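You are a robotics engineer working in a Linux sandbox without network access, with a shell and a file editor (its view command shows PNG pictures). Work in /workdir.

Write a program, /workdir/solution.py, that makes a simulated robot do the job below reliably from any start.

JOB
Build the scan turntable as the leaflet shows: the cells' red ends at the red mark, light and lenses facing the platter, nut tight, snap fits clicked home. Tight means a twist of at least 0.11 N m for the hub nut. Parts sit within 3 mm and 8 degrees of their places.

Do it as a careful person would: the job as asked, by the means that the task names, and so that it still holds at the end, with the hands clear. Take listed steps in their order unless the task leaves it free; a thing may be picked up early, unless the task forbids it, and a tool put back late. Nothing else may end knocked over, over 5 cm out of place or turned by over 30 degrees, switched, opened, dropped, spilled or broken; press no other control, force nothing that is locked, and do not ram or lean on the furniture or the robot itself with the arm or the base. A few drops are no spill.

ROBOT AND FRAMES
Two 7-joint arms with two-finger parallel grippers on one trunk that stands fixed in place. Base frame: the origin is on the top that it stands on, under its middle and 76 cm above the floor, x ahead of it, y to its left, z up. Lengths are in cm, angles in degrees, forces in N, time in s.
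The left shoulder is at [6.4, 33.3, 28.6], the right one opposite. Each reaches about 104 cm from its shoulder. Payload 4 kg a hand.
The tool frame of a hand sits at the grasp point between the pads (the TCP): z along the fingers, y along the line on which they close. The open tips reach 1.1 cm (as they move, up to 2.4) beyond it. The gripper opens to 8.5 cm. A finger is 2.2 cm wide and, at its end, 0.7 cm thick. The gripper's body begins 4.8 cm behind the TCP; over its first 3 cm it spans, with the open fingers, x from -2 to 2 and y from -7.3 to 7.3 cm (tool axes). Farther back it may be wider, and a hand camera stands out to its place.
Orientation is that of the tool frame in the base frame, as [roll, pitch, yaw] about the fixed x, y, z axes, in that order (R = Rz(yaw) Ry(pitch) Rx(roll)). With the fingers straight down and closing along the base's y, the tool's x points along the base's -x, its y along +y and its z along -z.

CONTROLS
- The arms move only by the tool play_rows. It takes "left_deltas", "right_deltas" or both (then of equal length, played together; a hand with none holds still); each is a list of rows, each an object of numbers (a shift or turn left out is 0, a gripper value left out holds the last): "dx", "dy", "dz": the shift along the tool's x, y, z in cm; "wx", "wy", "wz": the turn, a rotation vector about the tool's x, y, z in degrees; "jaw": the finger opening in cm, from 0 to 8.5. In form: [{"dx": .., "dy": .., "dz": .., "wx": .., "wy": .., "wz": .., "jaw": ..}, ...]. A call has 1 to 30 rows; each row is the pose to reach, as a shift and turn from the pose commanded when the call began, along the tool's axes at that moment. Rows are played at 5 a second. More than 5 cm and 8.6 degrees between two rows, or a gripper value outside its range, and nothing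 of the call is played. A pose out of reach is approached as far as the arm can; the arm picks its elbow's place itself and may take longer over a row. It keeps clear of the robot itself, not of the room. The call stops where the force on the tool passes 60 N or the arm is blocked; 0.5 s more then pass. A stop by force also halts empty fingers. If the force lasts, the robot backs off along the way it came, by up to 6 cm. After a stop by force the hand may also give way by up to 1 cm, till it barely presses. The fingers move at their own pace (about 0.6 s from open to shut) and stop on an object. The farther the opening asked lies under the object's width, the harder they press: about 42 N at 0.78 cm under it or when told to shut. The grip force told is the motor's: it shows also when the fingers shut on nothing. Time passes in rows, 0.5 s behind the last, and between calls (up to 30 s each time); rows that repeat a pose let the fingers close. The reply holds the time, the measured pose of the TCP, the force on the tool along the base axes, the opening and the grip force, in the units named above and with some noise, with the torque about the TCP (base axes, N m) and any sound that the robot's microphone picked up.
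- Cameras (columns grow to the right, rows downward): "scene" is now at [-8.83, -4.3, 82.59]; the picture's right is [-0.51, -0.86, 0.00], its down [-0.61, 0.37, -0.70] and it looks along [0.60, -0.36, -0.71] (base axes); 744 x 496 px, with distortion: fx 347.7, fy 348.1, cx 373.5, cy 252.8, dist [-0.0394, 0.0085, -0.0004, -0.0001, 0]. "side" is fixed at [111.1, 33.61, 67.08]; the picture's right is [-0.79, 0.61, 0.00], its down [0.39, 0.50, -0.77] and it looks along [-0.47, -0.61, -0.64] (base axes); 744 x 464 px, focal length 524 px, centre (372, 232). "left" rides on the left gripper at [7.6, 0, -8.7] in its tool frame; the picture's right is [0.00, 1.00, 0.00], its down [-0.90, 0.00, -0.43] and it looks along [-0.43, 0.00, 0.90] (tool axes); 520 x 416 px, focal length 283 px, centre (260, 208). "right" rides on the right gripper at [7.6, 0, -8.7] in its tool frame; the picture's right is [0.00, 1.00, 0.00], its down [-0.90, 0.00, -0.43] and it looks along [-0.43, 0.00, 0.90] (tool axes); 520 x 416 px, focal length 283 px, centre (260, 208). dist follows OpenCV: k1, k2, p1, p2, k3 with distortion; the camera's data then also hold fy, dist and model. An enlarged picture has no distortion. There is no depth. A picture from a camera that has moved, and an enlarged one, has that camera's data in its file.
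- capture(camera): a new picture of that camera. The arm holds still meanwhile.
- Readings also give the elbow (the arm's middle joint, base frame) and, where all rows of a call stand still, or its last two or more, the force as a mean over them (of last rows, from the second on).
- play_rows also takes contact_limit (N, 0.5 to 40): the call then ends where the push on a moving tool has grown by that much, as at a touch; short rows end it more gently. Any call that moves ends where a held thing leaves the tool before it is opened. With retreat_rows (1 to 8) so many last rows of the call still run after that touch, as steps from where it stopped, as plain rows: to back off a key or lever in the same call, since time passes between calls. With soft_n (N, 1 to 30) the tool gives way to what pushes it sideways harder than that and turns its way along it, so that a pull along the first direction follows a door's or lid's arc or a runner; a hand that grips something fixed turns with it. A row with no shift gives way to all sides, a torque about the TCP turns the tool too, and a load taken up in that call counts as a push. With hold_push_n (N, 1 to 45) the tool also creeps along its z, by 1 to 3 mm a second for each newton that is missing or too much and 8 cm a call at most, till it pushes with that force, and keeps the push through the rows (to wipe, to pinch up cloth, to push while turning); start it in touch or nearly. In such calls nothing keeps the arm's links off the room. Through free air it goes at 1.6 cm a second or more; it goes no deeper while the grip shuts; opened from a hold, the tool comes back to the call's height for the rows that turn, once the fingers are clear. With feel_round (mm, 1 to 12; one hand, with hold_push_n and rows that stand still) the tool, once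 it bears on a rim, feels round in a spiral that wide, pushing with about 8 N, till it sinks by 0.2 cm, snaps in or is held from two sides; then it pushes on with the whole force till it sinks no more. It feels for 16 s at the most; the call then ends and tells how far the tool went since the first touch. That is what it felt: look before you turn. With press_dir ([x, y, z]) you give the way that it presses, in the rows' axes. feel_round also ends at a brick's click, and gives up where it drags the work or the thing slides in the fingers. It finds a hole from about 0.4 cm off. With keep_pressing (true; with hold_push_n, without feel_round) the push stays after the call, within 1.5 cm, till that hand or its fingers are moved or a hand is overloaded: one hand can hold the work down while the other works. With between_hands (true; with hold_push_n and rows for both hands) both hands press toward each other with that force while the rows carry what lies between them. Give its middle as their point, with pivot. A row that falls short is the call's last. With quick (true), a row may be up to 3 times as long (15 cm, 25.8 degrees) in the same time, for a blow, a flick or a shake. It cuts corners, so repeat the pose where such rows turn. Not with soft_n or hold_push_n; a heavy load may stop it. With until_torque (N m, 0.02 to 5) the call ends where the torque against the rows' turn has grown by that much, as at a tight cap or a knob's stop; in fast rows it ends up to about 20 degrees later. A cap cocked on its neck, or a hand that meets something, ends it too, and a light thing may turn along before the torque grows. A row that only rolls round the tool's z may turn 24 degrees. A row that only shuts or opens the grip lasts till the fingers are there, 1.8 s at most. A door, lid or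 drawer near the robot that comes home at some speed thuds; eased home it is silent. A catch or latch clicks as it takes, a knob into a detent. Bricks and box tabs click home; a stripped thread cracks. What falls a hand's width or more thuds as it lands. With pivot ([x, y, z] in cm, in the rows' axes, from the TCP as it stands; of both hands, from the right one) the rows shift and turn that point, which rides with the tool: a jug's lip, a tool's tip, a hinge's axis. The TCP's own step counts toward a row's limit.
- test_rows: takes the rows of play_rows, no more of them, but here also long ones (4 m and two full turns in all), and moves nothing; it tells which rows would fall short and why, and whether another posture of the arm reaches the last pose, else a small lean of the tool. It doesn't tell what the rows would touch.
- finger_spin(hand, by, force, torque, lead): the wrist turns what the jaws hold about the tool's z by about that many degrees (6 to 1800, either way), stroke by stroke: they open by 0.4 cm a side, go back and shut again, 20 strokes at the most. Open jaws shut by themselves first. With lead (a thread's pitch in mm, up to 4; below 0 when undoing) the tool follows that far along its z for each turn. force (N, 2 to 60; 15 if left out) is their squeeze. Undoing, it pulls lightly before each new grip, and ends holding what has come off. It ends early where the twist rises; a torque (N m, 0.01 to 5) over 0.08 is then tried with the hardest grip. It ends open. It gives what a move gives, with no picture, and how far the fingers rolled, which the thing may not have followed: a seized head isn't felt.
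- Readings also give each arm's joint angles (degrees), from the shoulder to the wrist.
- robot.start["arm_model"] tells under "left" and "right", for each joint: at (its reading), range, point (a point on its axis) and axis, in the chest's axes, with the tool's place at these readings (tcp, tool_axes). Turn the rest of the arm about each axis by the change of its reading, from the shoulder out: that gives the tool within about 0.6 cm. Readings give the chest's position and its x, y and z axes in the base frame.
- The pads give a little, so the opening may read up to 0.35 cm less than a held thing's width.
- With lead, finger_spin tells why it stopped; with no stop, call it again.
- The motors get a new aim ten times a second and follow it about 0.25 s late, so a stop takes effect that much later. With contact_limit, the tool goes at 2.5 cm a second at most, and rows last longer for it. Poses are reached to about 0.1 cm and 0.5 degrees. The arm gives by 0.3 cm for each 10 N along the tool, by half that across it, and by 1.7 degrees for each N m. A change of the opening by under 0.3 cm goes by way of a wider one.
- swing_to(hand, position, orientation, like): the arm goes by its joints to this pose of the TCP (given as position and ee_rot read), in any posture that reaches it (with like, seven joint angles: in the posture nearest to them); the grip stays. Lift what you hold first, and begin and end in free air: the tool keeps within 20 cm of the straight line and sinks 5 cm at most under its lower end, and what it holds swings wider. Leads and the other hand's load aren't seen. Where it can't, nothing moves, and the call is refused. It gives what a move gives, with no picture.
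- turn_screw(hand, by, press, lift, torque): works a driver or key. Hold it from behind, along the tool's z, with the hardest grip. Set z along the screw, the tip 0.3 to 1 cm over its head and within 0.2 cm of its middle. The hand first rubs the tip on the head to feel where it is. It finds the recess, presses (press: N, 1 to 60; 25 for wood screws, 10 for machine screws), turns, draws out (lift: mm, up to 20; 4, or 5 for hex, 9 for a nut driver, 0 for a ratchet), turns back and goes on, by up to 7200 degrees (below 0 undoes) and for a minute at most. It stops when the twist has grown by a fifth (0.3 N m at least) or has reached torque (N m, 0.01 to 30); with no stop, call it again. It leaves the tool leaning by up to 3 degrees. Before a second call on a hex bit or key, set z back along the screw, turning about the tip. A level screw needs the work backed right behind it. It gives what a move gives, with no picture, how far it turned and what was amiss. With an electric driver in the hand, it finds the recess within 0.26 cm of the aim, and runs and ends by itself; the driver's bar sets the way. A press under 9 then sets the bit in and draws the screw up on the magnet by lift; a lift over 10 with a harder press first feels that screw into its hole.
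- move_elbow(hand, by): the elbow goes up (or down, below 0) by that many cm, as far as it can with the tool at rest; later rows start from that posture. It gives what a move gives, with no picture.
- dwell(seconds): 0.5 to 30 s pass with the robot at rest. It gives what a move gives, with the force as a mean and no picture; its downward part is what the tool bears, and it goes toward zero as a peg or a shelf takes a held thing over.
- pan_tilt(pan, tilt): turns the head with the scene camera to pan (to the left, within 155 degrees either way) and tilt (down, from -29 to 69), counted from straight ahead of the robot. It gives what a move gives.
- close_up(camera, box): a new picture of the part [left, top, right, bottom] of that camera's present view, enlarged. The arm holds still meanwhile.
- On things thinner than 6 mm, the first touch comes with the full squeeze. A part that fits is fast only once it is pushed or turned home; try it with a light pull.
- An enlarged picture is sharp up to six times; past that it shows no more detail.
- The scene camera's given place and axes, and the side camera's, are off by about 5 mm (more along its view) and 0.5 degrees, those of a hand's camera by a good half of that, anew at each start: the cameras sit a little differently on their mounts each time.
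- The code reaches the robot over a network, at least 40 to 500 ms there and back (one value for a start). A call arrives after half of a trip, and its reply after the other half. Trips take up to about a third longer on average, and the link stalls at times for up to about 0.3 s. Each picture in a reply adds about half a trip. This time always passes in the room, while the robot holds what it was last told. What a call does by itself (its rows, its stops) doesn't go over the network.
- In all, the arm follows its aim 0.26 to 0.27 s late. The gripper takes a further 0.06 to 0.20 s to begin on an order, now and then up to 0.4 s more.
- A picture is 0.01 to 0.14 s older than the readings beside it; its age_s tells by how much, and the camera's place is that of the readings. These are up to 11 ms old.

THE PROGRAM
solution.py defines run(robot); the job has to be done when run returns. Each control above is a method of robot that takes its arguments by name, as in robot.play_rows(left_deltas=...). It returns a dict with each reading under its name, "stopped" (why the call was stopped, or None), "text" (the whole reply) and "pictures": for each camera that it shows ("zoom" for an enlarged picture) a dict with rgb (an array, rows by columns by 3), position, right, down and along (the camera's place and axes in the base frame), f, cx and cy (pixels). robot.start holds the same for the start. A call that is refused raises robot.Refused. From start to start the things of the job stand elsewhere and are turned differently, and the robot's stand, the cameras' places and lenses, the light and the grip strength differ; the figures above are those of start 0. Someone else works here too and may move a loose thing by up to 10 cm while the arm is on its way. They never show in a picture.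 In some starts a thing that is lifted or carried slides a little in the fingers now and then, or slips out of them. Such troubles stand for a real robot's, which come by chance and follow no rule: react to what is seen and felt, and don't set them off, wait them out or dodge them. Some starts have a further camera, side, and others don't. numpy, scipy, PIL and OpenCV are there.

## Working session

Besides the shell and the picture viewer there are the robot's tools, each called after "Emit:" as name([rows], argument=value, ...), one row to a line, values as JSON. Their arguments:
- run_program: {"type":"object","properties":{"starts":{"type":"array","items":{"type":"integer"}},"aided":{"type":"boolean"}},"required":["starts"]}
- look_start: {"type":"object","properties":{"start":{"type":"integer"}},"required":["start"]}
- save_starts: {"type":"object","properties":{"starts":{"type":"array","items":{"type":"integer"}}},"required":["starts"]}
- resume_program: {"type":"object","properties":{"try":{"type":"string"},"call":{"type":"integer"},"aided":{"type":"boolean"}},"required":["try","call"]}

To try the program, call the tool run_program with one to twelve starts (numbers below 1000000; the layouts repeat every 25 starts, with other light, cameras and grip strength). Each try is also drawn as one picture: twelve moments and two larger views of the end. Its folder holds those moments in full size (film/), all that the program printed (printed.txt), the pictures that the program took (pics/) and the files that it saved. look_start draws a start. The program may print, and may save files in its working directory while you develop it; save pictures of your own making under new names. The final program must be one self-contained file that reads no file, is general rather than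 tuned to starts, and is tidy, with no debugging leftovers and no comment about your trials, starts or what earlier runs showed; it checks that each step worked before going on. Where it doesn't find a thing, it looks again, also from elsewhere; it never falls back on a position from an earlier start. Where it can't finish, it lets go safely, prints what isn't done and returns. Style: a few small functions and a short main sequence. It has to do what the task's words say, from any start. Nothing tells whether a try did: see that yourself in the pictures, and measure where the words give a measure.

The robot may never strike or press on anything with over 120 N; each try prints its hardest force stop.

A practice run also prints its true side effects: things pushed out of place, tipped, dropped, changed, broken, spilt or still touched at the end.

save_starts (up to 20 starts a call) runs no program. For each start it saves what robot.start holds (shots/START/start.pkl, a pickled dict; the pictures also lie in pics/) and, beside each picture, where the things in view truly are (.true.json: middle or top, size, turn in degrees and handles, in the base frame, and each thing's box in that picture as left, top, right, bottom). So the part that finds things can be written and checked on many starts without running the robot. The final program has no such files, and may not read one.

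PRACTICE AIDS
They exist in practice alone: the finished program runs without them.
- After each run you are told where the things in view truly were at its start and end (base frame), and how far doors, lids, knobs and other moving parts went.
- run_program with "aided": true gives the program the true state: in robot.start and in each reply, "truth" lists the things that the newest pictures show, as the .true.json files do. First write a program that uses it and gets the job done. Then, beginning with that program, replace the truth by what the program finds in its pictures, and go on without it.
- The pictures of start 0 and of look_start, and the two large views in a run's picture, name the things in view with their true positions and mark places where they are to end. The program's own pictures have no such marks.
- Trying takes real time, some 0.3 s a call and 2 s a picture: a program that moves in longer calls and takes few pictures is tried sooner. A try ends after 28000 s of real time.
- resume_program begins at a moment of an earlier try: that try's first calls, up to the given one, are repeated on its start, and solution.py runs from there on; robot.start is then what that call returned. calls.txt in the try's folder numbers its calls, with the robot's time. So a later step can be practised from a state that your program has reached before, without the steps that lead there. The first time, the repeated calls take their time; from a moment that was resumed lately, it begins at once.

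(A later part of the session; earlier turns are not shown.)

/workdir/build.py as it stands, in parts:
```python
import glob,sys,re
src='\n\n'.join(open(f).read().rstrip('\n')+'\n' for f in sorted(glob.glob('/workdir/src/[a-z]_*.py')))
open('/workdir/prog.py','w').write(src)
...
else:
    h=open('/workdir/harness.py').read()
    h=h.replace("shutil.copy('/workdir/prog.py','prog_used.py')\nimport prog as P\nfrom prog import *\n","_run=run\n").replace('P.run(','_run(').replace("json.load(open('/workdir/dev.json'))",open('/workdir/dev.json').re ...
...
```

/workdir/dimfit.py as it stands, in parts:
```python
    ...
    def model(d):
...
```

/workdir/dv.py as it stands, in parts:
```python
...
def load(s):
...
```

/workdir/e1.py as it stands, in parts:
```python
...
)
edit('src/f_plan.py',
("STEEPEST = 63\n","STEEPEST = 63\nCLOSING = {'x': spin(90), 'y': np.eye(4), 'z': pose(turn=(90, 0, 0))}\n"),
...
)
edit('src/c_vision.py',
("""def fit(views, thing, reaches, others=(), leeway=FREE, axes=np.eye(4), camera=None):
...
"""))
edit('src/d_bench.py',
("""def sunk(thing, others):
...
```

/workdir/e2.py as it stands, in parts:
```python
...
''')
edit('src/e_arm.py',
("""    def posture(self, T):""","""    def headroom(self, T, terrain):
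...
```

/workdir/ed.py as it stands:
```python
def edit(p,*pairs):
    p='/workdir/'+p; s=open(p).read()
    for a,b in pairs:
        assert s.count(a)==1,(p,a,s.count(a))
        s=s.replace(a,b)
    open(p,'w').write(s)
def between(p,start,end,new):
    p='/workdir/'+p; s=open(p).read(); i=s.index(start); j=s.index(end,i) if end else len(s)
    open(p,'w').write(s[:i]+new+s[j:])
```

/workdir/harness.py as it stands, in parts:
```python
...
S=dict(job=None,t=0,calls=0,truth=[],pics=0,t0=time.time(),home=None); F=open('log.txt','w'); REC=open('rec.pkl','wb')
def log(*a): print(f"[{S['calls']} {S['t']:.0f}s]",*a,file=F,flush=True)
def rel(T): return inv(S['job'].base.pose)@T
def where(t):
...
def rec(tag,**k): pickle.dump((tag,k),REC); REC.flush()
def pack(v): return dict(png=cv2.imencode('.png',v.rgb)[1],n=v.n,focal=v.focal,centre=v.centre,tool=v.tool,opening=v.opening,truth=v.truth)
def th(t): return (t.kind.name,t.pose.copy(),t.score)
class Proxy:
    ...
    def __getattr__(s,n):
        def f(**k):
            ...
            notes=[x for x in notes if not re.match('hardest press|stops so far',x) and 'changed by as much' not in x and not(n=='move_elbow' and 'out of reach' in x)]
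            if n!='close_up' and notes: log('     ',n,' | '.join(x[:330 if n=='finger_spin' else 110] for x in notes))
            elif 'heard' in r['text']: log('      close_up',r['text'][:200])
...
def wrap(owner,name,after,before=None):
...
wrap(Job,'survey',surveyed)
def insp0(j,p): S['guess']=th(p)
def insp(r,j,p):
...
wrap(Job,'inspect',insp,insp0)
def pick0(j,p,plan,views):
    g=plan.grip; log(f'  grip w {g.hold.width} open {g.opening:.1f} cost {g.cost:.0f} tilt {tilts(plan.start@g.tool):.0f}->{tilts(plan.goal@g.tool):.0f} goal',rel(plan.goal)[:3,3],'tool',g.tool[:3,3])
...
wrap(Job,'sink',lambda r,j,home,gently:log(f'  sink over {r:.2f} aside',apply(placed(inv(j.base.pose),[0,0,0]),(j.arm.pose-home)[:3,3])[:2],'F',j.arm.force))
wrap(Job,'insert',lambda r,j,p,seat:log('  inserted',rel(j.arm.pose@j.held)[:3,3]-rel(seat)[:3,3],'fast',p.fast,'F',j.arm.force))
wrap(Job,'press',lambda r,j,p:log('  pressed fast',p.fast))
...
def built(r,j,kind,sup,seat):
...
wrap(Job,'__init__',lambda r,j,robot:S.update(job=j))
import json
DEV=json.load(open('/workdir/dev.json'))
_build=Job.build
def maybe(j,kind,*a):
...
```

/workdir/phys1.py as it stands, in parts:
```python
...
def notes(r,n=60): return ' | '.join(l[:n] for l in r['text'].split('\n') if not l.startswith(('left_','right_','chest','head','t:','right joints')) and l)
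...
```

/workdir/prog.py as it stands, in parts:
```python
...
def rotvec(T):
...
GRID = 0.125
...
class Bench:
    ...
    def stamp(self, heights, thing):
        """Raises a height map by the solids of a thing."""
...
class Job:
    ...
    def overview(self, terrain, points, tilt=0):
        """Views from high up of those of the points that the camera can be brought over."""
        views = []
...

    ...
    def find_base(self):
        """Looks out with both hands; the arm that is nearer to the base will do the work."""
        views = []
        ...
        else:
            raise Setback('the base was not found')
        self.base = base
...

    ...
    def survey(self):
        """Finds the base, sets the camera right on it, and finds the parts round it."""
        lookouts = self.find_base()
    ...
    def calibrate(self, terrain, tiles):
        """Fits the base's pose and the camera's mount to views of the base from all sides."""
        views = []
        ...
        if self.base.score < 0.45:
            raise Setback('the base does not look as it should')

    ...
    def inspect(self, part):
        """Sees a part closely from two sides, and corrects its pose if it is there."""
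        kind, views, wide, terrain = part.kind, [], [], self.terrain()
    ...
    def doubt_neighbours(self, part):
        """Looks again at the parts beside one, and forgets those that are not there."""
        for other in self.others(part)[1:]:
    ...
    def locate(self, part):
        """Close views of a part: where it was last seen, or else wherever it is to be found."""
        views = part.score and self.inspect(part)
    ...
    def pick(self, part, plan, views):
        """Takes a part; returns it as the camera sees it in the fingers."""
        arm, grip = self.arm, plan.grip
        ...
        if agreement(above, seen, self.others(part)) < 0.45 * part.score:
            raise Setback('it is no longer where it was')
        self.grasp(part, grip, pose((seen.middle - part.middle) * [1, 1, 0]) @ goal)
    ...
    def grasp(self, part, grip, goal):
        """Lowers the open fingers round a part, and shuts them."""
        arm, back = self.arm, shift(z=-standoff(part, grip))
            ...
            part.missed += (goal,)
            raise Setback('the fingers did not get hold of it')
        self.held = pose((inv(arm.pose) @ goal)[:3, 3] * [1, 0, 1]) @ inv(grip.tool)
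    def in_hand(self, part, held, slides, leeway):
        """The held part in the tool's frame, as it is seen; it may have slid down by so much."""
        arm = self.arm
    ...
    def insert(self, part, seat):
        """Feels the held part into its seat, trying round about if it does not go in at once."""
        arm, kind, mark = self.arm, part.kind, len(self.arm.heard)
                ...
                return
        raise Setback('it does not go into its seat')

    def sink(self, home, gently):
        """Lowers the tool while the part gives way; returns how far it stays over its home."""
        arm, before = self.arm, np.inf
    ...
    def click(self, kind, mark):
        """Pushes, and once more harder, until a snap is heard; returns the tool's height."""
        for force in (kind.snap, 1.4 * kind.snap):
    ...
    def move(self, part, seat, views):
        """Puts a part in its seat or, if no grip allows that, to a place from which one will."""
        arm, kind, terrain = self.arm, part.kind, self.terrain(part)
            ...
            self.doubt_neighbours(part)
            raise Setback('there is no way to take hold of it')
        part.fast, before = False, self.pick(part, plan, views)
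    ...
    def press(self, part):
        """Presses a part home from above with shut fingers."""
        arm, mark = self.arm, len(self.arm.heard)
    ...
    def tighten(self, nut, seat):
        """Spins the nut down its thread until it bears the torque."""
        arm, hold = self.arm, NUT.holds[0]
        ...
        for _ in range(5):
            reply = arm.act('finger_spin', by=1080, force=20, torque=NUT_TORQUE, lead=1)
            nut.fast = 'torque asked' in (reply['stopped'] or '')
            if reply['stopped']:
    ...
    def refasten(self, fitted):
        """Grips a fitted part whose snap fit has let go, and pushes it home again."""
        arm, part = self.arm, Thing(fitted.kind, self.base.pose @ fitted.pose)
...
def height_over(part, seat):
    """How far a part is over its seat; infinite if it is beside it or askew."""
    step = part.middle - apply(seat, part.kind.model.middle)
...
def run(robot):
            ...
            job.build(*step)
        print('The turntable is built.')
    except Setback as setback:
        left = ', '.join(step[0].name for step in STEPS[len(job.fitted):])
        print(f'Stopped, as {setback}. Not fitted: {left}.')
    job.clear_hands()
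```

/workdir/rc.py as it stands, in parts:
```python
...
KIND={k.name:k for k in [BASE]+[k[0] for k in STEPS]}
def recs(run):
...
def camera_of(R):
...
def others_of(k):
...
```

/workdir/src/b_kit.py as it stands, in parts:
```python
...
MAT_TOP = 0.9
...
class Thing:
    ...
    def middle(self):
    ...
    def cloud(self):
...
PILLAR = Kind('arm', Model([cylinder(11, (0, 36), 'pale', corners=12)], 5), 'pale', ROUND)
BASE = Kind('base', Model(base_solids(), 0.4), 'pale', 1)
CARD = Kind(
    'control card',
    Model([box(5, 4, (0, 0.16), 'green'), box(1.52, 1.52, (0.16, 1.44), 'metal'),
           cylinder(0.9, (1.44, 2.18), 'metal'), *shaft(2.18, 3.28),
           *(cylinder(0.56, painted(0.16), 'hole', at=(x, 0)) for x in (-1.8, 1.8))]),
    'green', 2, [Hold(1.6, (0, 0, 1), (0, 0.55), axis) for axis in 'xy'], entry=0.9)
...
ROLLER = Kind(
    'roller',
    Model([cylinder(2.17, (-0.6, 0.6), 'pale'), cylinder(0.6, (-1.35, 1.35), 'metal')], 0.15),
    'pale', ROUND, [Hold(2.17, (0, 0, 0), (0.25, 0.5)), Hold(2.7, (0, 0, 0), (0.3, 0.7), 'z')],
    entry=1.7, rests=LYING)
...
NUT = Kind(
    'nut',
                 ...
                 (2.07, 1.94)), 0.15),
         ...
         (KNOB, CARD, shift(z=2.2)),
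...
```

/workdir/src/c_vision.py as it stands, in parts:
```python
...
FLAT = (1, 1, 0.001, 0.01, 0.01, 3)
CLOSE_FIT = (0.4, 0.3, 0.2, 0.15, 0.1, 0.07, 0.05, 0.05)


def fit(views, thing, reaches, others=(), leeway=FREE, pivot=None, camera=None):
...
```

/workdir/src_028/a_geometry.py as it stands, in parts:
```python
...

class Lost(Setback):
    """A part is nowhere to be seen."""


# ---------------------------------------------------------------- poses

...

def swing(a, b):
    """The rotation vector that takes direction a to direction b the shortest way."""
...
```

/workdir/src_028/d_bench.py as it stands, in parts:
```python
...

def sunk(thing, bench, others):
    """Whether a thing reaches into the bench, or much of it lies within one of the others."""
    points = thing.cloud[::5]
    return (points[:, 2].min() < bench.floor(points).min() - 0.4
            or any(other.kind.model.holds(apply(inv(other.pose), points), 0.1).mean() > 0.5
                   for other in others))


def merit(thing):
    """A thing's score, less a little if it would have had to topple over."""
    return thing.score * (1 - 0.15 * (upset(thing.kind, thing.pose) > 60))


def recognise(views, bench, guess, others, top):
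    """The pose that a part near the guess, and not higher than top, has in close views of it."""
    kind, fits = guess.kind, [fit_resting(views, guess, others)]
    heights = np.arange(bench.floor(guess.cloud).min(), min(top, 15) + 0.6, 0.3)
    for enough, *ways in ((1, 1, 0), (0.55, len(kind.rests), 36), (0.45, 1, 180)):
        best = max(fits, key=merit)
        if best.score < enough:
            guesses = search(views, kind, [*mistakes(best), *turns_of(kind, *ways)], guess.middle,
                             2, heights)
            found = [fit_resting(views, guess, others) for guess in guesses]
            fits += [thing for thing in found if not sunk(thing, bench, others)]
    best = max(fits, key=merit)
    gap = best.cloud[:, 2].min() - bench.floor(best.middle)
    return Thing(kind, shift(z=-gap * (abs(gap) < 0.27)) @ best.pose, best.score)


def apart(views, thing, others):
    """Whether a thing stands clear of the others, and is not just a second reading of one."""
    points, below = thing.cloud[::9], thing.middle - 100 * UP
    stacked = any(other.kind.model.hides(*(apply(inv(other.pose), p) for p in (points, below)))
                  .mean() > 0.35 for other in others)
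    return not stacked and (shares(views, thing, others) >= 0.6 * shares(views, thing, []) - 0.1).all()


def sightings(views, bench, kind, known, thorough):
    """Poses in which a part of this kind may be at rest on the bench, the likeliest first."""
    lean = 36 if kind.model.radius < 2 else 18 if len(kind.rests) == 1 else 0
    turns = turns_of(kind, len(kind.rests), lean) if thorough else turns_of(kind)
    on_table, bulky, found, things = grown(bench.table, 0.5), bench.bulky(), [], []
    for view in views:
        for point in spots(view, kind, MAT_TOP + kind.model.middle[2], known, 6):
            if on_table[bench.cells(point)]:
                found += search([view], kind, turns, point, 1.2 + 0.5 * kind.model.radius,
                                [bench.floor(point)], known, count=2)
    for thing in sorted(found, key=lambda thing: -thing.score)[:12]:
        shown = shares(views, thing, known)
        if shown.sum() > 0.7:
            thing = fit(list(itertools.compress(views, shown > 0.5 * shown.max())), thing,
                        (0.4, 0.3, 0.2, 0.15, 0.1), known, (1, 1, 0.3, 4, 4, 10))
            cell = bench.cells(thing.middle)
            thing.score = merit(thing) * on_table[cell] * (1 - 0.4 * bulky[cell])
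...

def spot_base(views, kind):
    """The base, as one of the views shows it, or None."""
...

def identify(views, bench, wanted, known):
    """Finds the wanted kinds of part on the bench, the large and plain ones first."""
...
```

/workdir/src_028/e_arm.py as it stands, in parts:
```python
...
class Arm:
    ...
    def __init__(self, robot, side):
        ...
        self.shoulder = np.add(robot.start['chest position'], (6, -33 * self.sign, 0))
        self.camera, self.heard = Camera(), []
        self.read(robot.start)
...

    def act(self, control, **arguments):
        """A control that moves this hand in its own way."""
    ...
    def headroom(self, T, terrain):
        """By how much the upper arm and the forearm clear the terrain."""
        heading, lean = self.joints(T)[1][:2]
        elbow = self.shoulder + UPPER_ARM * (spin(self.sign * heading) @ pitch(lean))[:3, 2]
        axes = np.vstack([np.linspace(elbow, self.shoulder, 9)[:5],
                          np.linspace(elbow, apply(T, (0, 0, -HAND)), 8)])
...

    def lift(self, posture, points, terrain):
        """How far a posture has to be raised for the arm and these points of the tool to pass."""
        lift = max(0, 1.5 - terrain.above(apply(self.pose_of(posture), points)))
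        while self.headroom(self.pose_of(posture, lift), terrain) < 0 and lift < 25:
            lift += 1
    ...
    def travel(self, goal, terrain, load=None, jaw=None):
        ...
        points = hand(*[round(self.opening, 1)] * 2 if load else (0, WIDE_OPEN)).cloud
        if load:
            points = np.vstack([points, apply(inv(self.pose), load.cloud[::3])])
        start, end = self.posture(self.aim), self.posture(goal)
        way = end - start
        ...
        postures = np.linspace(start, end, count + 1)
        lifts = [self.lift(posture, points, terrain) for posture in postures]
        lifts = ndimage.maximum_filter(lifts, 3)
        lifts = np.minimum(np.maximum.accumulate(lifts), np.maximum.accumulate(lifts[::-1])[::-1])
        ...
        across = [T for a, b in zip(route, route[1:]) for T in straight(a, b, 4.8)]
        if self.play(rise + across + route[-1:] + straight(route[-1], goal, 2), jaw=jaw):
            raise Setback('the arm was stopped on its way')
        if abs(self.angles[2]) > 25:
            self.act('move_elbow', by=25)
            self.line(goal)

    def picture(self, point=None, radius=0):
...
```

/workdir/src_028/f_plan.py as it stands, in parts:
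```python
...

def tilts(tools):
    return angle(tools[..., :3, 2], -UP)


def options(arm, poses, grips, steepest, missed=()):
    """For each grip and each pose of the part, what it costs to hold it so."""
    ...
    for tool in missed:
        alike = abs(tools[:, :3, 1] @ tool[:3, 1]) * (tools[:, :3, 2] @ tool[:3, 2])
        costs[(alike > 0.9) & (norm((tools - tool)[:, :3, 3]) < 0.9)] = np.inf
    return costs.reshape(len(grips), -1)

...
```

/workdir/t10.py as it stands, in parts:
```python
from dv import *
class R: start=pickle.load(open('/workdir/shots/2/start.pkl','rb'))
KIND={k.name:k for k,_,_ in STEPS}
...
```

```bash
cd /workdir; python - <<'E'
import sys; sys.path.insert(0,'/workdir')
from ed import *
edit('src/a_geometry.py',('''class Lost(Setback):
    """A part is nowhere to be seen."""


''',''))
edit('src/c_vision.py',('''CLOSE_FIT = (0.4, 0.3, 0.2, 0.15, 0.1, 0.07, 0.05, 0.05)
''','''CLOSE_FIT = (0.4, 0.3, 0.2, 0.15, 0.1, 0.07, 0.05, 0.05)
WIDE_FIT = (0.8, 0.6, *CLOSE_FIT)
'''))
between('src/d_bench.py','def sunk(','def merit(','''def sunk(thing, bench, others):
    """Whether a thing reaches into the bench, or deep into one of the others."""
    points = thing.cloud[::5]
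    return (points[:, 2].min() < bench.floor(points).min() - 0.4
            or any(other.kind.model.holds(apply(inv(other.pose), points), margin).mean() > share
                   for other in others for margin, share in ((0.1, 0.5), (-0.3, 0.12))))


def screened(thing, others, direction):
    """Whether much of a thing has one of the others before it, in that direction."""
    points, eye = thing.cloud[::9], thing.middle + 100 * direction
    return any(other.kind.model.hides(*(apply(inv(other.pose), p) for p in (points, eye))).mean()
               > 0.35 for other in others)


''')
between('src/d_bench.py','def recognise(','def spot_base(','''def recognise(views, bench, guess, others, top):
    """The pose that a part near the guess, and not higher than top, has in close views of it.
    The first of the others is the base, whose edges must not be taken for the part's."""
    def credible(thing):
        return not sunk(thing, bench, others) and novelty(views, thing, others[0]) > 0.56

    kind, best = guess.kind, fit_resting(views, guess, others)
    distance, turn = misfit(best, guess.pose)
    best.score *= distance < 1 and turn < 12 or credible(best)
    heights = np.arange(bench.floor(guess.cloud).min(), min(top, 15) + 0.6, 0.3)
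    for enough, *ways in ((1, 1, 0), (0.55, len(kind.rests), 36), (0.45, 1, 180)):
        if best.score < enough:
            guesses = search(views, kind, [*mistakes(best), *turns_of(kind, *ways)], guess.middle,
                             2, heights)
            fits = [fit_resting(views, guess, others) for guess in guesses]
            best = max([best, *filter(credible, fits)], key=merit)
    gap = best.cloud[:, 2].min() - bench.floor(best.middle)
    return Thing(kind, shift(z=-gap * (abs(gap) < 0.27)) @ best.pose, best.score)


def apart(views, thing, others):
    """Whether a thing stands clear of the others, and is not just a second reading of one."""
    return (not screened(thing, others, -UP)
            and (shares(views, thing, others) >= 0.6 * shares(views, thing, []) - 0.1).all())


def best_first(things):
    return sorted(things, key=lambda thing: -thing.score)


def sightings(views, bench, kind, known, thorough, lift=0):
    """Poses in which a part of this kind may be at rest, so far above the bench."""
    lean = 36 if kind.model.radius < 2 else 18 if len(kind.rests) == 1 else 0
    turns = turns_of(kind, len(kind.rests), lean) if thorough else turns_of(kind)
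    on_table, bulky, found, things = grown(bench.table, 0.5), bench.bulky(), [], []
    for view in views:
        for point in spots(view, kind, MAT_TOP + lift + kind.model.middle[2], known, 12 if lift else 6):
            if on_table[bench.cells(point)]:
                found += search([view], kind, turns, point, 1.2 + 0.5 * kind.model.radius,
                                [bench.floor(point) + lift], known, count=2)
    for thing in best_first(found)[:24 if lift else 12]:
        shown = shares(views, thing, known)
        if shown.sum() > 0.7:
            thing = fit(list(itertools.compress(views, shown > 0.5 * shown.max())), thing,
                        CLOSE_FIT[:5], known, (1, 1, 0.3, 4, 4, 10))
            cell = bench.cells(thing.middle)
            thing.score = merit(thing) * on_table[cell] * (1 - 0.4 * bulky[cell])
            things.append(thing)
    return things


def whereabouts(views, bench, kind, others):
    """The likeliest few poses of a part, on the bench or on the base: the first of the others."""
    base, things = others[0], sightings(views, bench, kind, others, True)
    for view in itertools.compress(views, shares(views, base, []) > 0.2):
        for thing in sightings([view], bench, kind, others[1:], True, lift=2.5):
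            if screened(thing, [base], -UP):
                things.append(replace(thing, score=thing.score * novelty([view], thing, base)))
    things = best_first(thing for thing in things if thing.score > 0.25)
    return [thing for i, thing in enumerate(things)
            if all(norm(thing.middle - better.middle) > 2 for better in things[:i])][:3]


''')
between('src/d_bench.py','def identify(',None,'''def identify(views, bench, parts, base):
    """Finds these parts on the bench, the large and plain ones first."""
    found, doubtful = [], []

    def adopt(candidates, least):
        for thing in best_first(candidates):
            part = next((p for p in parts if p.kind is thing.kind and p not in found), None)
            if part and thing.score > least and apart(views, thing, found):
                part.pose, part.score = thing.pose, thing.score
                found.append(part)

    for thorough in (False, True):
        wanted = dict.fromkeys(part.kind for part in parts if part not in found)
        for kind in sorted(wanted, key=lambda kind: -kind.model.radius):
            candidates = sightings(views, bench, kind, [base, *found], thorough)
            adopt(candidates, 0.6)
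            doubtful += candidates
    adopt(doubtful, 0.3)
''')
edit('src/e_arm.py',
("self.camera, self.heard = Camera(), []","self.camera, self.heard = Camera(), set()"),
("self.heard += re.findall(r'\\b(snap|pop)', ' '.join(re.findall('heard.*', reply['text'])))",
 "self.heard.update(re.findall(r'\\b(snap|pop)', ' '.join(re.findall('heard.*', reply['text']))))"),
('''    def act(self, control, **arguments):''','''    def has_heard(self, sound):
        """Whether that sound has come since this was last asked."""
        heard = sound in self.heard
        self.heard.discard(sound)
        return heard

    def act(self, control, **arguments):'''),
('''        """By how much the upper arm and the forearm clear the terrain."""
        heading, lean = self.joints(T)[1][:2]
        elbow = self.shoulder + UPPER_ARM * (spin(self.sign * heading) @ pitch(lean))[:3, 2]
''','''        """By how much the upper arm and the forearm clear the terrain, even if the elbow sags."""
        heading, lean = self.joints(T)[1][:2]
        elbow = self.shoulder + UPPER_ARM * (spin(self.sign * heading) @ pitch(lean))[:3, 2] - 5 * UP
'''),
('''    def lift(self, posture, points, terrain):
        """How far a posture has to be raised for the arm and these points of the tool to pass."""
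        lift = max(0, 1.5 - terrain.above(apply(self.pose_of(posture), points)))
''','''    def lift(self, posture, points, room, terrain):
        """How far a posture has to be raised for the arm and these points of the tool to pass."""
        lift = max(0, room - terrain.above(apply(self.pose_of(posture), points)))
'''),
('''        if load:
            points = np.vstack([points, apply(inv(self.pose), load.cloud[::3])])
''','''        room = 2.2 + 0.35 * load.kind.model.radius if load else 1.5
        if load:
            points = np.vstack([points, apply(inv(self.pose), load.cloud[::3])])
'''),
('''        lifts = [self.lift(posture, points, terrain) for posture in postures]
''','''        lifts = [self.lift(posture, points, room, terrain) for posture in postures]
'''),
('''        if self.play(rise + across + route[-1:] + straight(route[-1], goal, 2), jaw=jaw):
            raise Setback('the arm was stopped on its way')
        if abs(self.angles[2]) > 25:
            self.act('move_elbow', by=25)
            self.line(goal)
''','''        self.follow(rise + across + route[-1:] + straight(route[-1], goal, 2), jaw)

    def follow(self, route, jaw):
        """Goes along a route in stretches, and raises the elbow whenever it has swung aside."""
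        length = 10 if tilts(np.array(route)).max() > 35 else 30
        for first in range(0, len(route), length):
            if self.play(route[first:first + length], jaw=jaw):
                raise Setback('the arm was stopped on its way')
            if abs(self.angles[2]) > 22:
                aim = self.aim
                self.act('move_elbow', by=25)
                self.line(aim)
'''))
edit('src/f_plan.py',('''def tilts(tools):
    return angle(tools[..., :3, 2], -UP)


''',''),
('''        alike = abs(tools[:, :3, 1] @ tool[:3, 1]) * (tools[:, :3, 2] @ tool[:3, 2])
        costs[(alike > 0.9) & (norm((tools - tool)[:, :3, 3]) < 0.9)] = np.inf
''','''        tips_apart = norm(((tools - tool) @ (0, 0, 2, 1))[:, :3])
        costs[(abs(tools[:, :3, 1] @ tool[:3, 1]) > 0.9) & (tips_apart < 0.9)] = np.inf
'''))
edit('src/a_geometry.py',('''def swing(a, b):''','''def tilts(tools):
    return angle(tools[..., :3, 2], -UP)


def swing(a, b):'''))
E
cat > src/g_job.py <<'E'
# ---------------------------------------------------------------- the job

TALLEST_PART = 15
TILES = [(x, -11) for x in range(-45, 46, 18)] + [(x, 11) for x in range(45, -46, -18)]
MORE_TILES = [(x * (-1) ** row, y) for row, y in enumerate((-20, 0, 20)) for x in range(-54, 55, 18)]
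PROBES = [(0.07 * k ** 0.5 * np.cos(2.4 * k), 0.07 * k ** 0.5 * np.sin(2.4 * k)) for k in range(18)]
NUT_TORQUE = 0.16
MOST_EFFORT = 14
HUNCH = 0.01                    # the score of a part whose place is only roughly known


@dataclass(eq=False)
class Part(Thing):
    """A part of the kit, and how the work on it stands."""
    support: Kind = BASE
    seat: np.ndarray = None
    fast: bool = False          # it has clicked home, or is tight
    missed: tuple = ()          # the poses of the tool that failed to take it
    presses: int = 0
    effort: int = 0


class Job:
    """The state of the work: the base, and the parts that are loose or fitted."""

    def __init__(self, robot):
        self.arms = [Arm(robot, side) for side in ('left', 'right')]
        self.arm = self.base = self.bench = None
        self.parts = [Part(kind, np.eye(4), 0, support, seat) for kind, support, seat in STEPS]
        self.fitted = {}        # for each fitted part, its pose in the frame of the base
        self.held = None        # the pose, in the tool's frame, of the part in the fingers

    @property
    def undone(self):
        return [part for part in self.parts if part not in self.fitted]

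    @property
    def loose(self):
        return [part for part in self.undone if part.score]

    def others(self, part=None):
        return [thing for thing in (self.base, *self.loose) if thing is not part]

    def terrain(self, without=None):
        return self.bench.terrain(self.others(without))

    def assembly(self, without=None):
        """The base, as one thing with the parts that are fitted to it."""
        solids = [solid for part, T in self.fitted.items() if part is not without
                  for solid in moved(part.kind.model.solids, T)]
        return Thing(replace(BASE, model=Model(BASE.model.solids + solids, 0.4)), self.base.pose, 1)

    def bearer(self, part):
        return next((other for other in self.fitted if other.kind is part.support), None)

    # -- looking

    def look(self, terrain, point, radius, *outlook, **wishes):
        self.arm.travel(plan_look(self.arm, terrain, point, *outlook, **wishes), terrain)
        return self.arm.picture(point, radius)

    def overview(self, things, points, tilt=0):
        """Views from high up of those of the points that the camera can be brought over."""
        views, terrain = [], self.bench.terrain(things, TALLEST_PART + 5)
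        for point in points:
            with contextlib.suppress(Setback):
                views.append(self.look(terrain, point, 16, 40, tilt, turn_step=90))
        return views

    def tiles(self, places):
        return apply(self.bench.frame, [(x, y, 1) for x, y in places])

    def find_base(self):
        """Looks out with both hands; the arm that is nearer to the base will do the work."""
        views = []
        for heading in (0, 30, -30):
            for arm in sorted(self.arms, key=lambda arm: -abs(arm.pose[1, 3])):
                arm.line(shift(z=max(0, 38 - arm.pose[2, 3])) @ arm.aim, 4, jaw=WIDE_OPEN)
                arm.swing_to(arm.pose_of((38, heading, 44, 0, -12, 180)))
                views.append(arm.picture())
            if base := spot_base(views[-2:], BASE):
                break
        else:
            raise Setback('the base was not found')
        self.base = base
        self.arm, idle = sorted(self.arms, key=lambda arm: norm(arm.shoulder - self.base.middle))
        idle.line(idle.pose_of((26, 0, 44, 0, 0, 180)), 4)
        return [view for view in views if view.camera is self.arm.camera]

    def map_bench(self, views):
        self.arm.camera.cast = colour_cast(views, self.base)
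        self.bench = Bench(self.base, views,
                           [Thing(PILLAR, pose(arm.shoulder * [1, 1, 0])) for arm in self.arms])

    def survey(self):
        """Finds the base, sets the camera right on it, and finds the parts round it."""
        lookouts = self.find_base()
        self.map_bench(lookouts)
        tiles = self.overview([], self.tiles(TILES))
        self.calibrate(tiles)
        self.map_bench(lookouts + tiles)
        identify(tiles, self.bench, self.parts, self.base)
        self.bench.clutter[:] = False
        self.bench.note(lookouts + tiles, self.others())

    def calibrate(self, tiles):
        """Fits the base's pose and the camera's mount to views of the base from all sides."""
        views, terrain = [], self.bench.terrain([], TALLEST_PART)
        for x, roll in zip((6, -13, -4, 6, -13, -4), range(-135, 136, 54)):
            point = apply(self.base.pose, (x, 0, 1))
            with contextlib.suppress(Setback):
                views.append(self.look(terrain, point, 10, 31, 30, views, roll=roll))
        views += list(itertools.compress(tiles, shares(tiles, self.base, []) > 0.25))
        for _ in range(2):
            self.base = fit(views, self.base, WIDE_FIT, [], FLAT, camera=self.arm.camera)
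        if self.base.score < 0.45:
            raise Setback('the base does not look as it should')

    def follow_base(self, views, reaches=CLOSE_FIT, guess=None):
        """Corrects the pose of the base, which may have been shifted; tells whether it was seen."""
        guess = guess or self.base
        views = list(itertools.compress(views, shares(views, guess, self.loose) > 0.2))
        if views and (seen := fit(views, guess, reaches, self.loose, FLAT)).score > 0.42:
            self.base = seen
            return True
        return False

    def seek_base(self):
        """Looks for the base anew, round about where it was."""
        views = self.overview(self.others(), apply(self.base.pose, [(-8, 0, 1), (2, 0, 1)]))
        if not self.follow_base(views, WIDE_FIT):
            self.follow_base(views, WIDE_FIT, spot_base(views, self.base.kind))

    def inspect(self, part):
        """Sees a part closely from two sides, and corrects its pose if it is there."""
        kind, views, wide, terrain = part.kind, [], [], self.terrain()
        for _ in range(2):
            views.append(self.look(terrain, part.middle, kind.model.radius + 3,
                                   17 + 1.5 * kind.model.radius, 28, views))
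            wide.append(self.arm.picture())
        if screened(part, [self.base], -UP) and not self.follow_base(wide):
            self.seek_base()
        top = max(self.terrain(part).height(part.middle), 1)
        best = recognise(views, self.bench, part, self.others(part), top)
        if best.score < 0.4:
            return None
        part.pose, part.score = best.pose, best.score
        self.bench.note(wide, self.others())
        return views

    def doubt_neighbours(self, part):
        """Looks again at the parts beside one, and forgets those that are not there."""
        for other in self.others(part)[1:]:
            if norm(other.middle - part.middle) < 10 and not self.inspect(other):
                other.score = 0

    def locate(self, part):
        """Close views of a part: where it was last seen, or else wherever it is to be found."""
        if part.score > HUNCH and (views := self.inspect(part)):
            return views
        near = [part.middle * [1, 1, 0] + UP] * bool(part.score)
        for points, tilt in ((near, 0), (near, 30), (self.tiles(TILES), 0), (self.tiles(MORE_TILES), 20)):
            wide = self.overview(self.others(part), points, tilt)
            for guess in whereabouts(wide, self.bench, part.kind, self.others(part)):
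                part.pose, part.score = guess.pose, HUNCH
                if views := self.inspect(part):
                    return views
        part.score, part.effort = 0, part.effort + MOST_EFFORT / 3
        raise Setback('it is nowhere to be seen')

    def review(self, part):
        """After a mishap: finds the base and the part anew, and puts in doubt the parts that
        merely lie in their seats and could have been knocked out."""
        self.seek_base()
        self.locate(part)
        for other in [other for other in self.fitted if other.kind in (CARD, ROLLER)]:
            other.pose, rest = self.base.pose @ self.fitted[other], self.assembly(without=other)
            if not screened(other, [rest, *self.loose], UP):
                del self.fitted[other]
                self.base = rest

    # -- handling

    def pick(self, part, plan, views):
        """Takes a part; returns it as the camera sees it in the fingers."""
        arm, grip = self.arm, plan.grip
        goal = plan.start @ grip.tool
        arm.travel(goal @ shift(z=-standoff(part, grip)), self.terrain(), jaw=grip.opening)
        above = arm.picture(part.middle, part.kind.model.radius + 0.8)
        seen = fit(views + [above], part, CLOSE_FIT[-4:], self.others(part), (1, 1, 0.01, 1, 1, 1))
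        if agreement(above, seen, self.others(part)) < 0.33 * part.score:
            raise Setback('it is no longer where it was')
        self.grasp(part, grip, pose((seen.middle - part.middle) * [1, 1, 0]) @ goal)
        part.fast, part.presses = False, 0
        return self.in_hand(part, self.held, [0], (0.06, 0.06, 0.06, 1, 1, 1))

    def grasp(self, part, grip, goal):
        """Lowers the open fingers round a part, and shuts them."""
        arm, back = self.arm, shift(z=-standoff(part, grip))
        arm.settle(goal @ back @ shift(z=0.5))
        blocked = arm.line(goal, 0.4, contact_limit=4) and norm((arm.pose - goal)[:3, 3]) > 0.25
        if not blocked:
            arm.jaws(0)
        if blocked or abs(arm.opening + 0.1 - grip.hold.width) > 0.45:
            part.missed += (goal,)
            part.score = part.score if arm.opening > 0.3 else HUNCH
            self.release(part, grip)
            raise Setback('the fingers did not get hold of it')
        self.held = pose((inv(arm.pose) @ goal)[:3, 3] * [1, 0, 1]) @ inv(grip.tool)

    def in_hand(self, part, held, slides, leeway):
        """The held part in the tool's frame, as it is seen; it may have slid down by so much."""
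        arm = self.arm
        part.pose, pads = arm.pose @ held, apply(arm.pose, (0, 0, 2))
        view = arm.picture(part.middle, part.kind.model.radius + 0.8)
        fits = [fit([view], Thing(part.kind, shift(z=-slide) @ part.pose), CLOSE_FIT[3:],
                    leeway=leeway, pivot=pads) for slide in slides]
        seen = max(fits, key=lambda thing: thing.score - 0.1 * norm(thing.middle - part.middle))
        return Thing(part.kind, inv(arm.pose) @ seen.pose, seen.score)

    def carry(self, part, plan, before, height):
        """Brings the held part over its goal, well clear of that height, and allows for a slide."""
        arm, height = self.arm, height + 1.1 + 0.15 * part.kind.model.radius
        part.pose = arm.pose @ self.held
        arm.travel(shift(z=height) @ plan.goal @ inv(self.held), self.terrain(part), load=part)
        after = self.in_hand(part, before.pose, np.arange(0, 1.1, 0.15),
                             (0.003, 0.003, 0.2, 0.3, 0.3, 0.3))
        distance, turn = misfit(after, before.pose)
        if (distance > 0.12 or turn > 2) and after.score > 0.7 * before.score:
            self.held = after.pose @ inv(before.pose) @ self.held

    def insert(self, part, seat):
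        """Feels the held part into its seat, trying round about if it does not go in at once."""
        arm, kind = self.arm, part.kind
        home, rim = shift(z=kind.short) @ seat @ inv(self.held), kind.entry - kind.short
        over = rim + 0.5
        for tries, (x, y) in enumerate(PROBES):
            arm.settle(shift(x, y, over + 0.3) @ home)
            over = self.sink(home, gently=kind.short > 0)
            if kind.snap and not kind.short and (over < rim - 0.25 or tries > 7):
                over = self.click(kind) - home[2, 3]
            if 'snap' in arm.heard or over < min(rim / 2, 0.5):
                return
        raise Setback('it does not go into its seat')

    def sink(self, home, gently):
        """Lowers the tool while the part gives way; returns how far it stays over its home."""
        arm, before = self.arm, np.inf
        while 0.2 < (over := arm.pose[2, 3] - home[2, 3]) < before - 0.15:
            before = over
            touched = arm.line(shift(z=-over - 0.05) @ arm.aim, 0.15, contact_limit=3)
            if touched and not gently and arm.pose[2, 3] - home[2, 3] > 0.2:
                before = arm.pose[2, 3] - home[2, 3]
                arm.push(4)
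        return over

    def click(self, kind):
        """Pushes, and once more harder, until a snap is heard; returns the tool's height."""
        for force in (kind.snap, 1.4 * kind.snap):
            if 'snap' not in self.arm.heard:
                self.arm.push(force)
        return self.arm.pose[2, 3]

    def lay_down(self, goal):
        self.arm.line(shift(z=-0.5) @ goal @ inv(self.held), 0.15, contact_limit=2.5)

    def release(self, part, grip):
        arm = self.arm
        if self.held is not None:
            part.pose, self.held = arm.pose @ self.held, None
        arm.jaws(grip.opening)
        arm.line(arm.aim @ shift(z=-standoff(part, grip)), 1)

    def move(self, part, seat, views):
        """Puts a part in its seat or, if no grip allows that, to a place from which one will."""
        arm, kind, terrain = self.arm, part.kind, self.terrain(part)
        direct = plan_move(arm, terrain, part, likenesses(kind, part.pose), likenesses(kind, seat), 31)
        plan = direct or plan_respite(arm, terrain, part)
        if not plan:
            part.missed = ()
            self.doubt_neighbours(part)
            raise Setback('there is no way to take hold of it')
        before = self.pick(part, plan, views)
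        try:
            self.carry(part, plan, before, kind.entry if direct else 0)
            self.insert(part, plan.goal) if direct else self.lay_down(plan.goal)
        except Setback:
            self.recover(part, plan)
            raise
        finally:
            self.release(part, plan.grip)

    def recover(self, part, plan):
        """After a mishap with a part in hand: sets it down safely, unless it has fallen."""
        arm, score, part.score = self.arm, part.score, HUNCH
        arm.play([arm.aim] * 2)
        if abs(arm.opening - plan.grip.hold.width) < 0.5:
            arm.line(shift(z=part.kind.entry + 1) @ arm.aim, 0.5)
            part.pose, terrain = arm.pose @ self.held, self.terrain(part)
            goal = plan_lay_down(arm, terrain, part, plan)
            arm.travel(shift(z=1.5) @ goal @ inv(self.held), terrain, load=part)
            self.lay_down(goal)
            part.score = score

    def press(self, part):
        """Presses a part home from above with shut fingers."""
        arm, part.presses = self.arm, part.presses + 1
        top = apply(placed(self.base.pose, part.pose[:3, 3]), part.kind.top)
        goal = plan_touch(arm, self.terrain(part), top, 0, 0, (0, 15, -15))
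        arm.travel(shift(z=2) @ goal, self.terrain(), jaw=0)
        arm.settle(shift(z=0.6) @ goal)
        arm.line(shift(z=-0.6) @ goal, 0.15, contact_limit=2)
        self.click(part.kind)
        arm.line(shift(z=2) @ goal, 1)

    def tighten(self, nut, seat):
        """Spins the nut down its thread until it bears the torque."""
        arm, hold = self.arm, NUT.holds[0]
        point = np.r_[seat[:2, 3], nut.pose[2, 3] + hold.point[2] - hold.depth[1]]
        goal = plan_touch(arm, self.terrain(nut), point, hold.width, hold.width + 1.3)
        arm.travel(shift(z=3) @ goal, self.terrain(), jaw=hold.width + 1.3)
        arm.settle(shift(z=1.8) @ goal)
        arm.line(goal, 0.4, contact_limit=4)
        arm.settle(goal)
        for _ in range(5):
            reply = arm.act('finger_spin', by=1080, force=20, torque=NUT_TORQUE, lead=1)
            nut.fast = 'torque asked' in (reply['stopped'] or '')
            if reply['stopped']:
                break
        arm.jaws(hold.width + 1.3)
        arm.line(shift(z=3) @ arm.aim, 1)

    def refasten(self, part):
        """Grips a fitted part whose snap fit has let go, and pushes it home again."""
        arm, part.pose = self.arm, self.base.pose @ self.fitted[part]
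        terrain = self.bench.terrain([self.assembly(without=part), *self.loose])
        poses = likenesses(part.kind, part.pose)
        if plan := plan_move(arm, terrain, part, poses, poses):
            goal = plan.start @ plan.grip.tool
            arm.travel(goal @ shift(z=-3 - standoff(part, plan.grip)), self.terrain(),
                       jaw=plan.grip.opening)
            self.grasp(part, plan.grip, goal)
            self.click(part.kind)
            self.release(part, plan.grip)

    # -- the order of the work

    def advance(self, part):
        """Sees where a part is, and does the next thing that it needs or else counts it as fitted."""
        views, kind, bearer = self.locate(part), part.kind, self.bearer(part)
        seat = self.base.pose @ self.fitted.get(bearer, np.eye(4)) @ part.seat
        over = height_over(part, seat)
        if over > 0.7 or over > 0.3 and not kind.snap or part.presses > 1 and not part.fast:
            self.move(part, seat, views)
        elif kind is NUT and not (part.fast and over < -0.35):
            self.tighten(part, seat)
        elif kind.snap and not (part.fast and (over < 0.3 or part.presses > 1)):
            self.press(part)
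        else:
            self.fitted[part], part.effort = inv(self.base.pose) @ part.pose, 0
            self.base = self.assembly()
            if self.arm.has_heard('pop') and bearer and bearer.kind.snap:
                self.refasten(bearer)

    def build(self):
        """Works on the first part that is not fitted, until there is none."""
        while self.undone:
            part = self.undone[0]
            part.effort += 1
            if part.effort > MOST_EFFORT:
                raise Setback(f'the {part.kind.name} could not be fitted')
            try:
                self.advance(part)
            except Setback as setback:
                print(f'{part.kind.name}: {setback}')
                if part not in self.fitted:
                    with contextlib.suppress(Setback):
                        self.review(part)
            part.fast |= self.arm.has_heard('snap')

    def clear_hands(self):
        if self.arm:
            with contextlib.suppress(Setback):
                self.arm.line(shift(z=max(0, 28 - self.arm.pose[2, 3])) @ self.arm.aim, 3)


def height_over(part, seat):
    """How far a part is over its seat; infinite if it is beside it or askew."""
    step = part.middle - apply(seat, part.kind.model.middle)
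    there = norm(step[:2]) < 0.45 and misfit(part, seat)[1] < (15 if part.fast else 8)
    return step[2] if there and step[2] > -0.9 else np.inf


def run(robot):
    job = Job(robot)
    try:
        job.survey()
        job.build()
        print('The turntable is built.')
    except Setback as setback:
        print(f'Stopped, as {setback}. Not fitted:', ', '.join(part.kind.name for part in job.undone))
    job.clear_hands()
E
python build.py
```

```text
1857 lines
```

```bash
cd /workdir; python - <<'E'
from ed import *
between('harness.py','def insp0(',"def pick0(",'''def fit_list(j): return [(p.kind.name,T.copy(),1) for p,T in j.fitted.items()]
def insp0(j,p): S['guess']=th(p); S['n0']=S['calls']
def insp(r,j,p):
    log('  inspect',where(p) if r else 'NOT SEEN',*([f'moved {norm(p.pose[:3,3]-S["guess"][1][:3,3]):.2f}'] if r else []))
    V=[v for v in S['views'] if v.n>S['n0']][:4]
    rec('inspect',views=[pack(v) for v in V[::2]],wide=[pack(v) for v in V[1::2]],fitted=fit_list(j),guess=S['guess'],part=th(p),ok=bool(r),others=[th(t) for t in j.others(p)],mount=j.arm.camera.mount)
wrap(Job,'inspect',insp,insp0)
_wh=whereabouts
def whereabouts(views,bench,kind,others):
    r=_wh(views,bench,kind,others); log('  whereabouts',len(views),[where(t) for t in r])
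    rec('search',views=[pack(v) for v in views],kind=kind.name,fitted=fit_list(S['job']),others=[th(t) for t in others]); return r
''')
between('harness.py',"wrap(Job,'insert'","import json",'''wrap(Job,'insert',lambda r,j,p,seat:log('  inserted',rel(j.arm.pose@j.held)[:3,3]-rel(seat)[:3,3],j.arm.heard,'F',j.arm.force))
wrap(Job,'press',lambda r,j,p:log('  pressed',j.arm.heard))
wrap(Job,'tighten',lambda r,j,p,seat:log('  tightened fast',p.fast))
wrap(Job,'refasten',lambda r,j,p:log('  refastened',j.arm.heard)); wrap(Job,'grasp',None); wrap(Job,'release',lambda r,j,p,g:None,lambda j,p,g:j.held is None and log('  release empty: opening',j.arm.opening,'z',j.arm.pose[2,3].round(2))); wrap(Job,'move',None); wrap(Job,'locate',None); wrap(Job,'recover',lambda r,j,p,g:log('  recovered, score',round(p.score,2)))
wrap(Job,'review',lambda r,j,p:log('  reviewed; fitted',len(j.fitted)))
def adv0(j,p):
    if time.time()-S['t0']>DEV.get('real',4200): raise TimeoutError
    if S.get('part') is not p: S['part']=p; log('==',p.kind.name)
def advanced(r,j,p):
    if p in j.fitted:
        seat=j.fitted.get(j.bearer(p),np.eye(4))@p.seat; q=Thing(p.kind,j.fitted[p])
        log('DONE',p.kind.name,q.middle-apply(seat,p.kind.model.middle),f'{misfit(q,seat)[1]:.1f}deg cpu {time.process_time():.0f} real {time.time()-S["t0"]:.0f}')
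wrap(Job,'advance',advanced,adv0)
def fb0(j,*a): S['b0']=j.base
wrap(Job,'follow_base',lambda r,j,*a:log('  base moved',(inv(S['b0'].pose)@j.base.pose)[:2,3],rotvec(inv(S['b0'].pose)@j.base.pose)[2:],f'{j.base.score:.2f}' if r else 'UNSEEN'),fb0)
def made(r,j,robot): S.update(job=j); j.parts=[p for p in j.parts if p.kind.name not in DEV.get('skip',[])]
wrap(Job,'__init__',made)
''')
between('harness.py',"_build=Job.build",None,'''def run(robot):
    try: P.run(Proxy(robot))
    except TimeoutError: print('DEV TIMEOUT'); log('DEV TIMEOUT')
    except Exception: log(traceback.format_exc()); raise
    j=S['job']; log('END',len(j.fitted))
    if j.bench:
      with contextlib.suppress(Setback):
        T=j.terrain(); vs=[]
        for _ in range(2): vs.append(j.look(T,apply(j.base.pose,(-2,0,5)),17,45,45,vs))
        cv2.imwrite('end.png',np.hstack([v.rgb for v in vs])[...,::-1]); rec('end',views=[pack(v) for v in vs],fitted=fit_list(j))
''')
edit('harness.py',("""            if n!='close_up' and notes: log(""","""            if any('leant' in x for x in notes): notes.insert(0,str({k_:v for k_,v in r.items() if 'angles' in k_ or 'elbow' in k_ or '_position' in k_}).replace(' ',''))
            if n!='close_up' and notes: log("""),("x[:330 if n=='finger_spin' else 110]","x[:330 if n=='finger_spin' or x[0]=='{' else 110]"))
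E
cat > rp.py <<'E'
from h1 import *
class R0: start=pickle.load(open('/workdir/shots/2/start.pkl','rb'))
def part_of(t): return Part(KIND[t[0]],t[1],t[2])
def set_state(j,k,part=None):
    O=others_of(k); j.base=O[0]; j.parts=[Part(o.kind,o.pose,o.score) for o in O[1:]]+([part] if part else [])
def replay(run,upto=10**9):
    """job state after the last inspect whose call number is <= upto"""
    R=recs(run); cam=camera_of(R); k=R[0][1]; j=Job(R0); j.arm=j.arms[k['side']=='right']; j.arm.camera=cam
    j.base=Thing(BASE,k['base'],1); V=[view(run,p,cam) for p in k['views']][:-6]; j.map_bench(V); j.parts=[part_of(t) for t in k['loose']]
    j.bench.clutter[:]=False; j.bench.note(V,j.others()); part=None; j.R=R
    for tag,k in R:
        if tag=='inspect' and k['views'][0]['n']<=upto:
            part=part_of(k['part']); set_state(j,k,part); j.k=k
            if k['ok']: j.bench.note([view(run,p,cam) for p in k['wide']],j.others())
    j.views=[view(run,p,cam) for p in j.k['views']+j.k['wide']] if part else []
    return j,part
def tmap(j,part,half=30,size=400):
    T=j.terrain(part); r,c=j.bench.cells(part.middle); H=j.bench.stamp(T.narrow*0,part)>0
    im=cv2.applyColorMap(np.uint8(np.sqrt(T.narrow/36).clip(0,1)*255),cv2.COLORMAP_TURBO)[...,::-1].copy(); im[cv2.dilate(np.uint8(H),np.ones((3,3)))>H]=255
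    n=int(2*half/GRID); return cv2.resize(cv2.getRectSubPix(im,(n,n),(int(c),int(r)))[::-1],(size,size),interpolation=cv2.INTER_AREA if n>size else 0)
E
python build.py; cat > m5.py <<'E'
# seated parts as stand-ins for parts that fell on the base: does whereabouts find them, does recognise keep them
from rp import *
for run in sys.argv[1:]:
    j,_=replay(run,0); cam=j.arm.camera
    for tag,k in j.R:
        if tag=='inspect' and k['views'][0]['n']<=330:
            p=part_of(k['part']); set_state(j,k,p)
            if not screened(p,[j.base],-UP) or k['views'][0]['n'] in range(240,330) and run.endswith('36'): continue
            W=[view(run,q,cam) for q in k['wide']]; V=[view(run,q,cam) for q in k['views']]; t0=time.time()
            r=[whereabouts([w],j.bench,p.kind,j.others(p)) for w in W]; t1=time.time()
            g=thing(k['guess']); b=recognise(V,j.bench,g,j.others(p),max(j.terrain(p).height(p.middle),1))
            print(run[4:],k['views'][0]['n'],p.kind.name[-6:],' | '.join(' '.join(f'{norm((t.middle-p.middle)[:2]):.1f}:{t.score:.2f}' for t in x) for x in r),f'{t1-t0:.0f}s rec {b.score:.2f} ({p.score:.2f}) d {norm(b.middle-p.middle):.2f}')
E
python m5.py 028_start36 026_start2 026_start8
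```

```text
1857 lines
start36 79 l card 26.5:0.26 |  2s rec 0.57 (0.57) d 0.00
start36 106 cell 0.8:0.25 |  3s rec 0.60 (0.60) d 0.00
start36 132 cell 1.1:0.28 | 0.6:0.33 2s rec 0.60 (0.60) d 0.00
start36 159 cover  |  2s rec 0.80 (0.80) d 0.00
start36 186 knob 33.6:0.42 0.1:0.41 24.7:0.38 | 0.2:0.52 15.6:0.33 14.6:0.33 3s rec 0.67 (0.67) d 0.00
start36 196 knob 0.1:0.38 33.3:0.37 27.5:0.31 | 0.4:0.52 14.6:0.36 15.6:0.34 3s rec 0.65 (0.65) d 0.00
start36 229 motor 15.6:0.57 28.9:0.40 29.7:0.35 | 29.2:0.42 38.7:0.42 38.9:0.38 3s rec 0.34 (0.72) d 1.25
start36 235 motor 32.4:0.41 38.1:0.40 29.0:0.38 | 15.3:0.55 42.9:0.37 17.8:0.37 3s rec 0.51 (0.51) d 0.00
start2 75 bush 17.9:0.46 47.1:0.45 16.7:0.43 | 0.2:0.42 1s rec 0.71 (0.71) d 0.00
start2 97 latter 6.7:0.75 | 6.6:0.75 25.7:0.29 0s rec 0.15 (0.77) d 2.17
start2 128 latter 0.0:0.64 49.8:0.35 | 0.1:0.52 0s rec 0.74 (0.75) d 0.00
start2 152 nut 33.2:0.62 36.2:0.60 47.6:0.49 | 34.4:0.43 34.2:0.39 21.0:0.31 4s rec 0.85 (0.85) d 0.00
start2 167 nut 50.2:0.61 35.4:0.59 33.9:0.45 | 34.3:0.73 44.7:0.60 44.4:0.50 4s rec 0.84 (0.86) d 0.01
start2 192 stage 34.4:0.60 37.2:0.59 0.1:0.52 | 1.6:0.46 22.1:0.40 35.4:0.40 2s rec 0.90 (0.90) d 0.00
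start2 220 mast 78.7:0.68 0.5:0.44 17.5:0.31 | 1.3:0.40 37.1:0.36 31.4:0.35 5s rec 0.63 (0.63) d 0.00
start2 249 light 5.8:0.44 3.9:0.43 19.3:0.37 | 34.6:0.43 20.9:0.43 8.8:0.41 4s rec 0.79 (0.79) d 0.00
start2 260 light 4.2:0.41 33.4:0.38 18.6:0.36 | 20.5:0.40 39.9:0.36 11.4:0.32 4s rec 0.80 (0.80) d 0.00
start2 306 a head 10.9:0.46 4.5:0.36 12.5:0.33 | 7.6:0.33 8.0:0.32 6.1:0.31 3s rec 0.73 (0.73) d 0.00
start8 80 bush 38.7:0.52 0.3:0.38 23.9:0.35 | 0.3:0.43 1s rec 0.69 (0.69) d 0.00
start8 106 latter 0.0:0.53 | 0.1:0.47 0s rec 0.69 (0.69) d 0.00
start8 137 nut 38.1:0.50 33.9:0.43 15.4:0.32 | 2.2:0.52 7.5:0.28 3s rec 0.80 (0.80) d 0.00
start8 155 nut 1.8:0.41 15.1:0.27 | 1.5:0.40 32.3:0.32 33.4:0.30 3s rec 0.84 (0.84) d 0.00
start8 181 stage 1.5:0.47 31.9:0.36 6.3:0.32 | 0.0:0.45 33.8:0.43 6.7:0.31 1s rec 0.87 (0.87) d 0.00
start8 235 mast 1.3:0.40 4.6:0.31 27.5:0.30 | 3.4:0.59 0.1:0.42 1.7:0.35 3s rec 0.60 (0.60) d 0.00
start8 263 light 2.6:0.32 1.3:0.28 4.6:0.28 | 30.5:0.39 32.3:0.39 5.8:0.37 3s rec 0.82 (0.82) d 0.00
start8 290 a head 10.6:0.46 4.4:0.40 11.8:0.31 | 8.0:0.50 10.4:0.47 9.0:0.26 3s rec 0.61 (0.61) d 0.00
```

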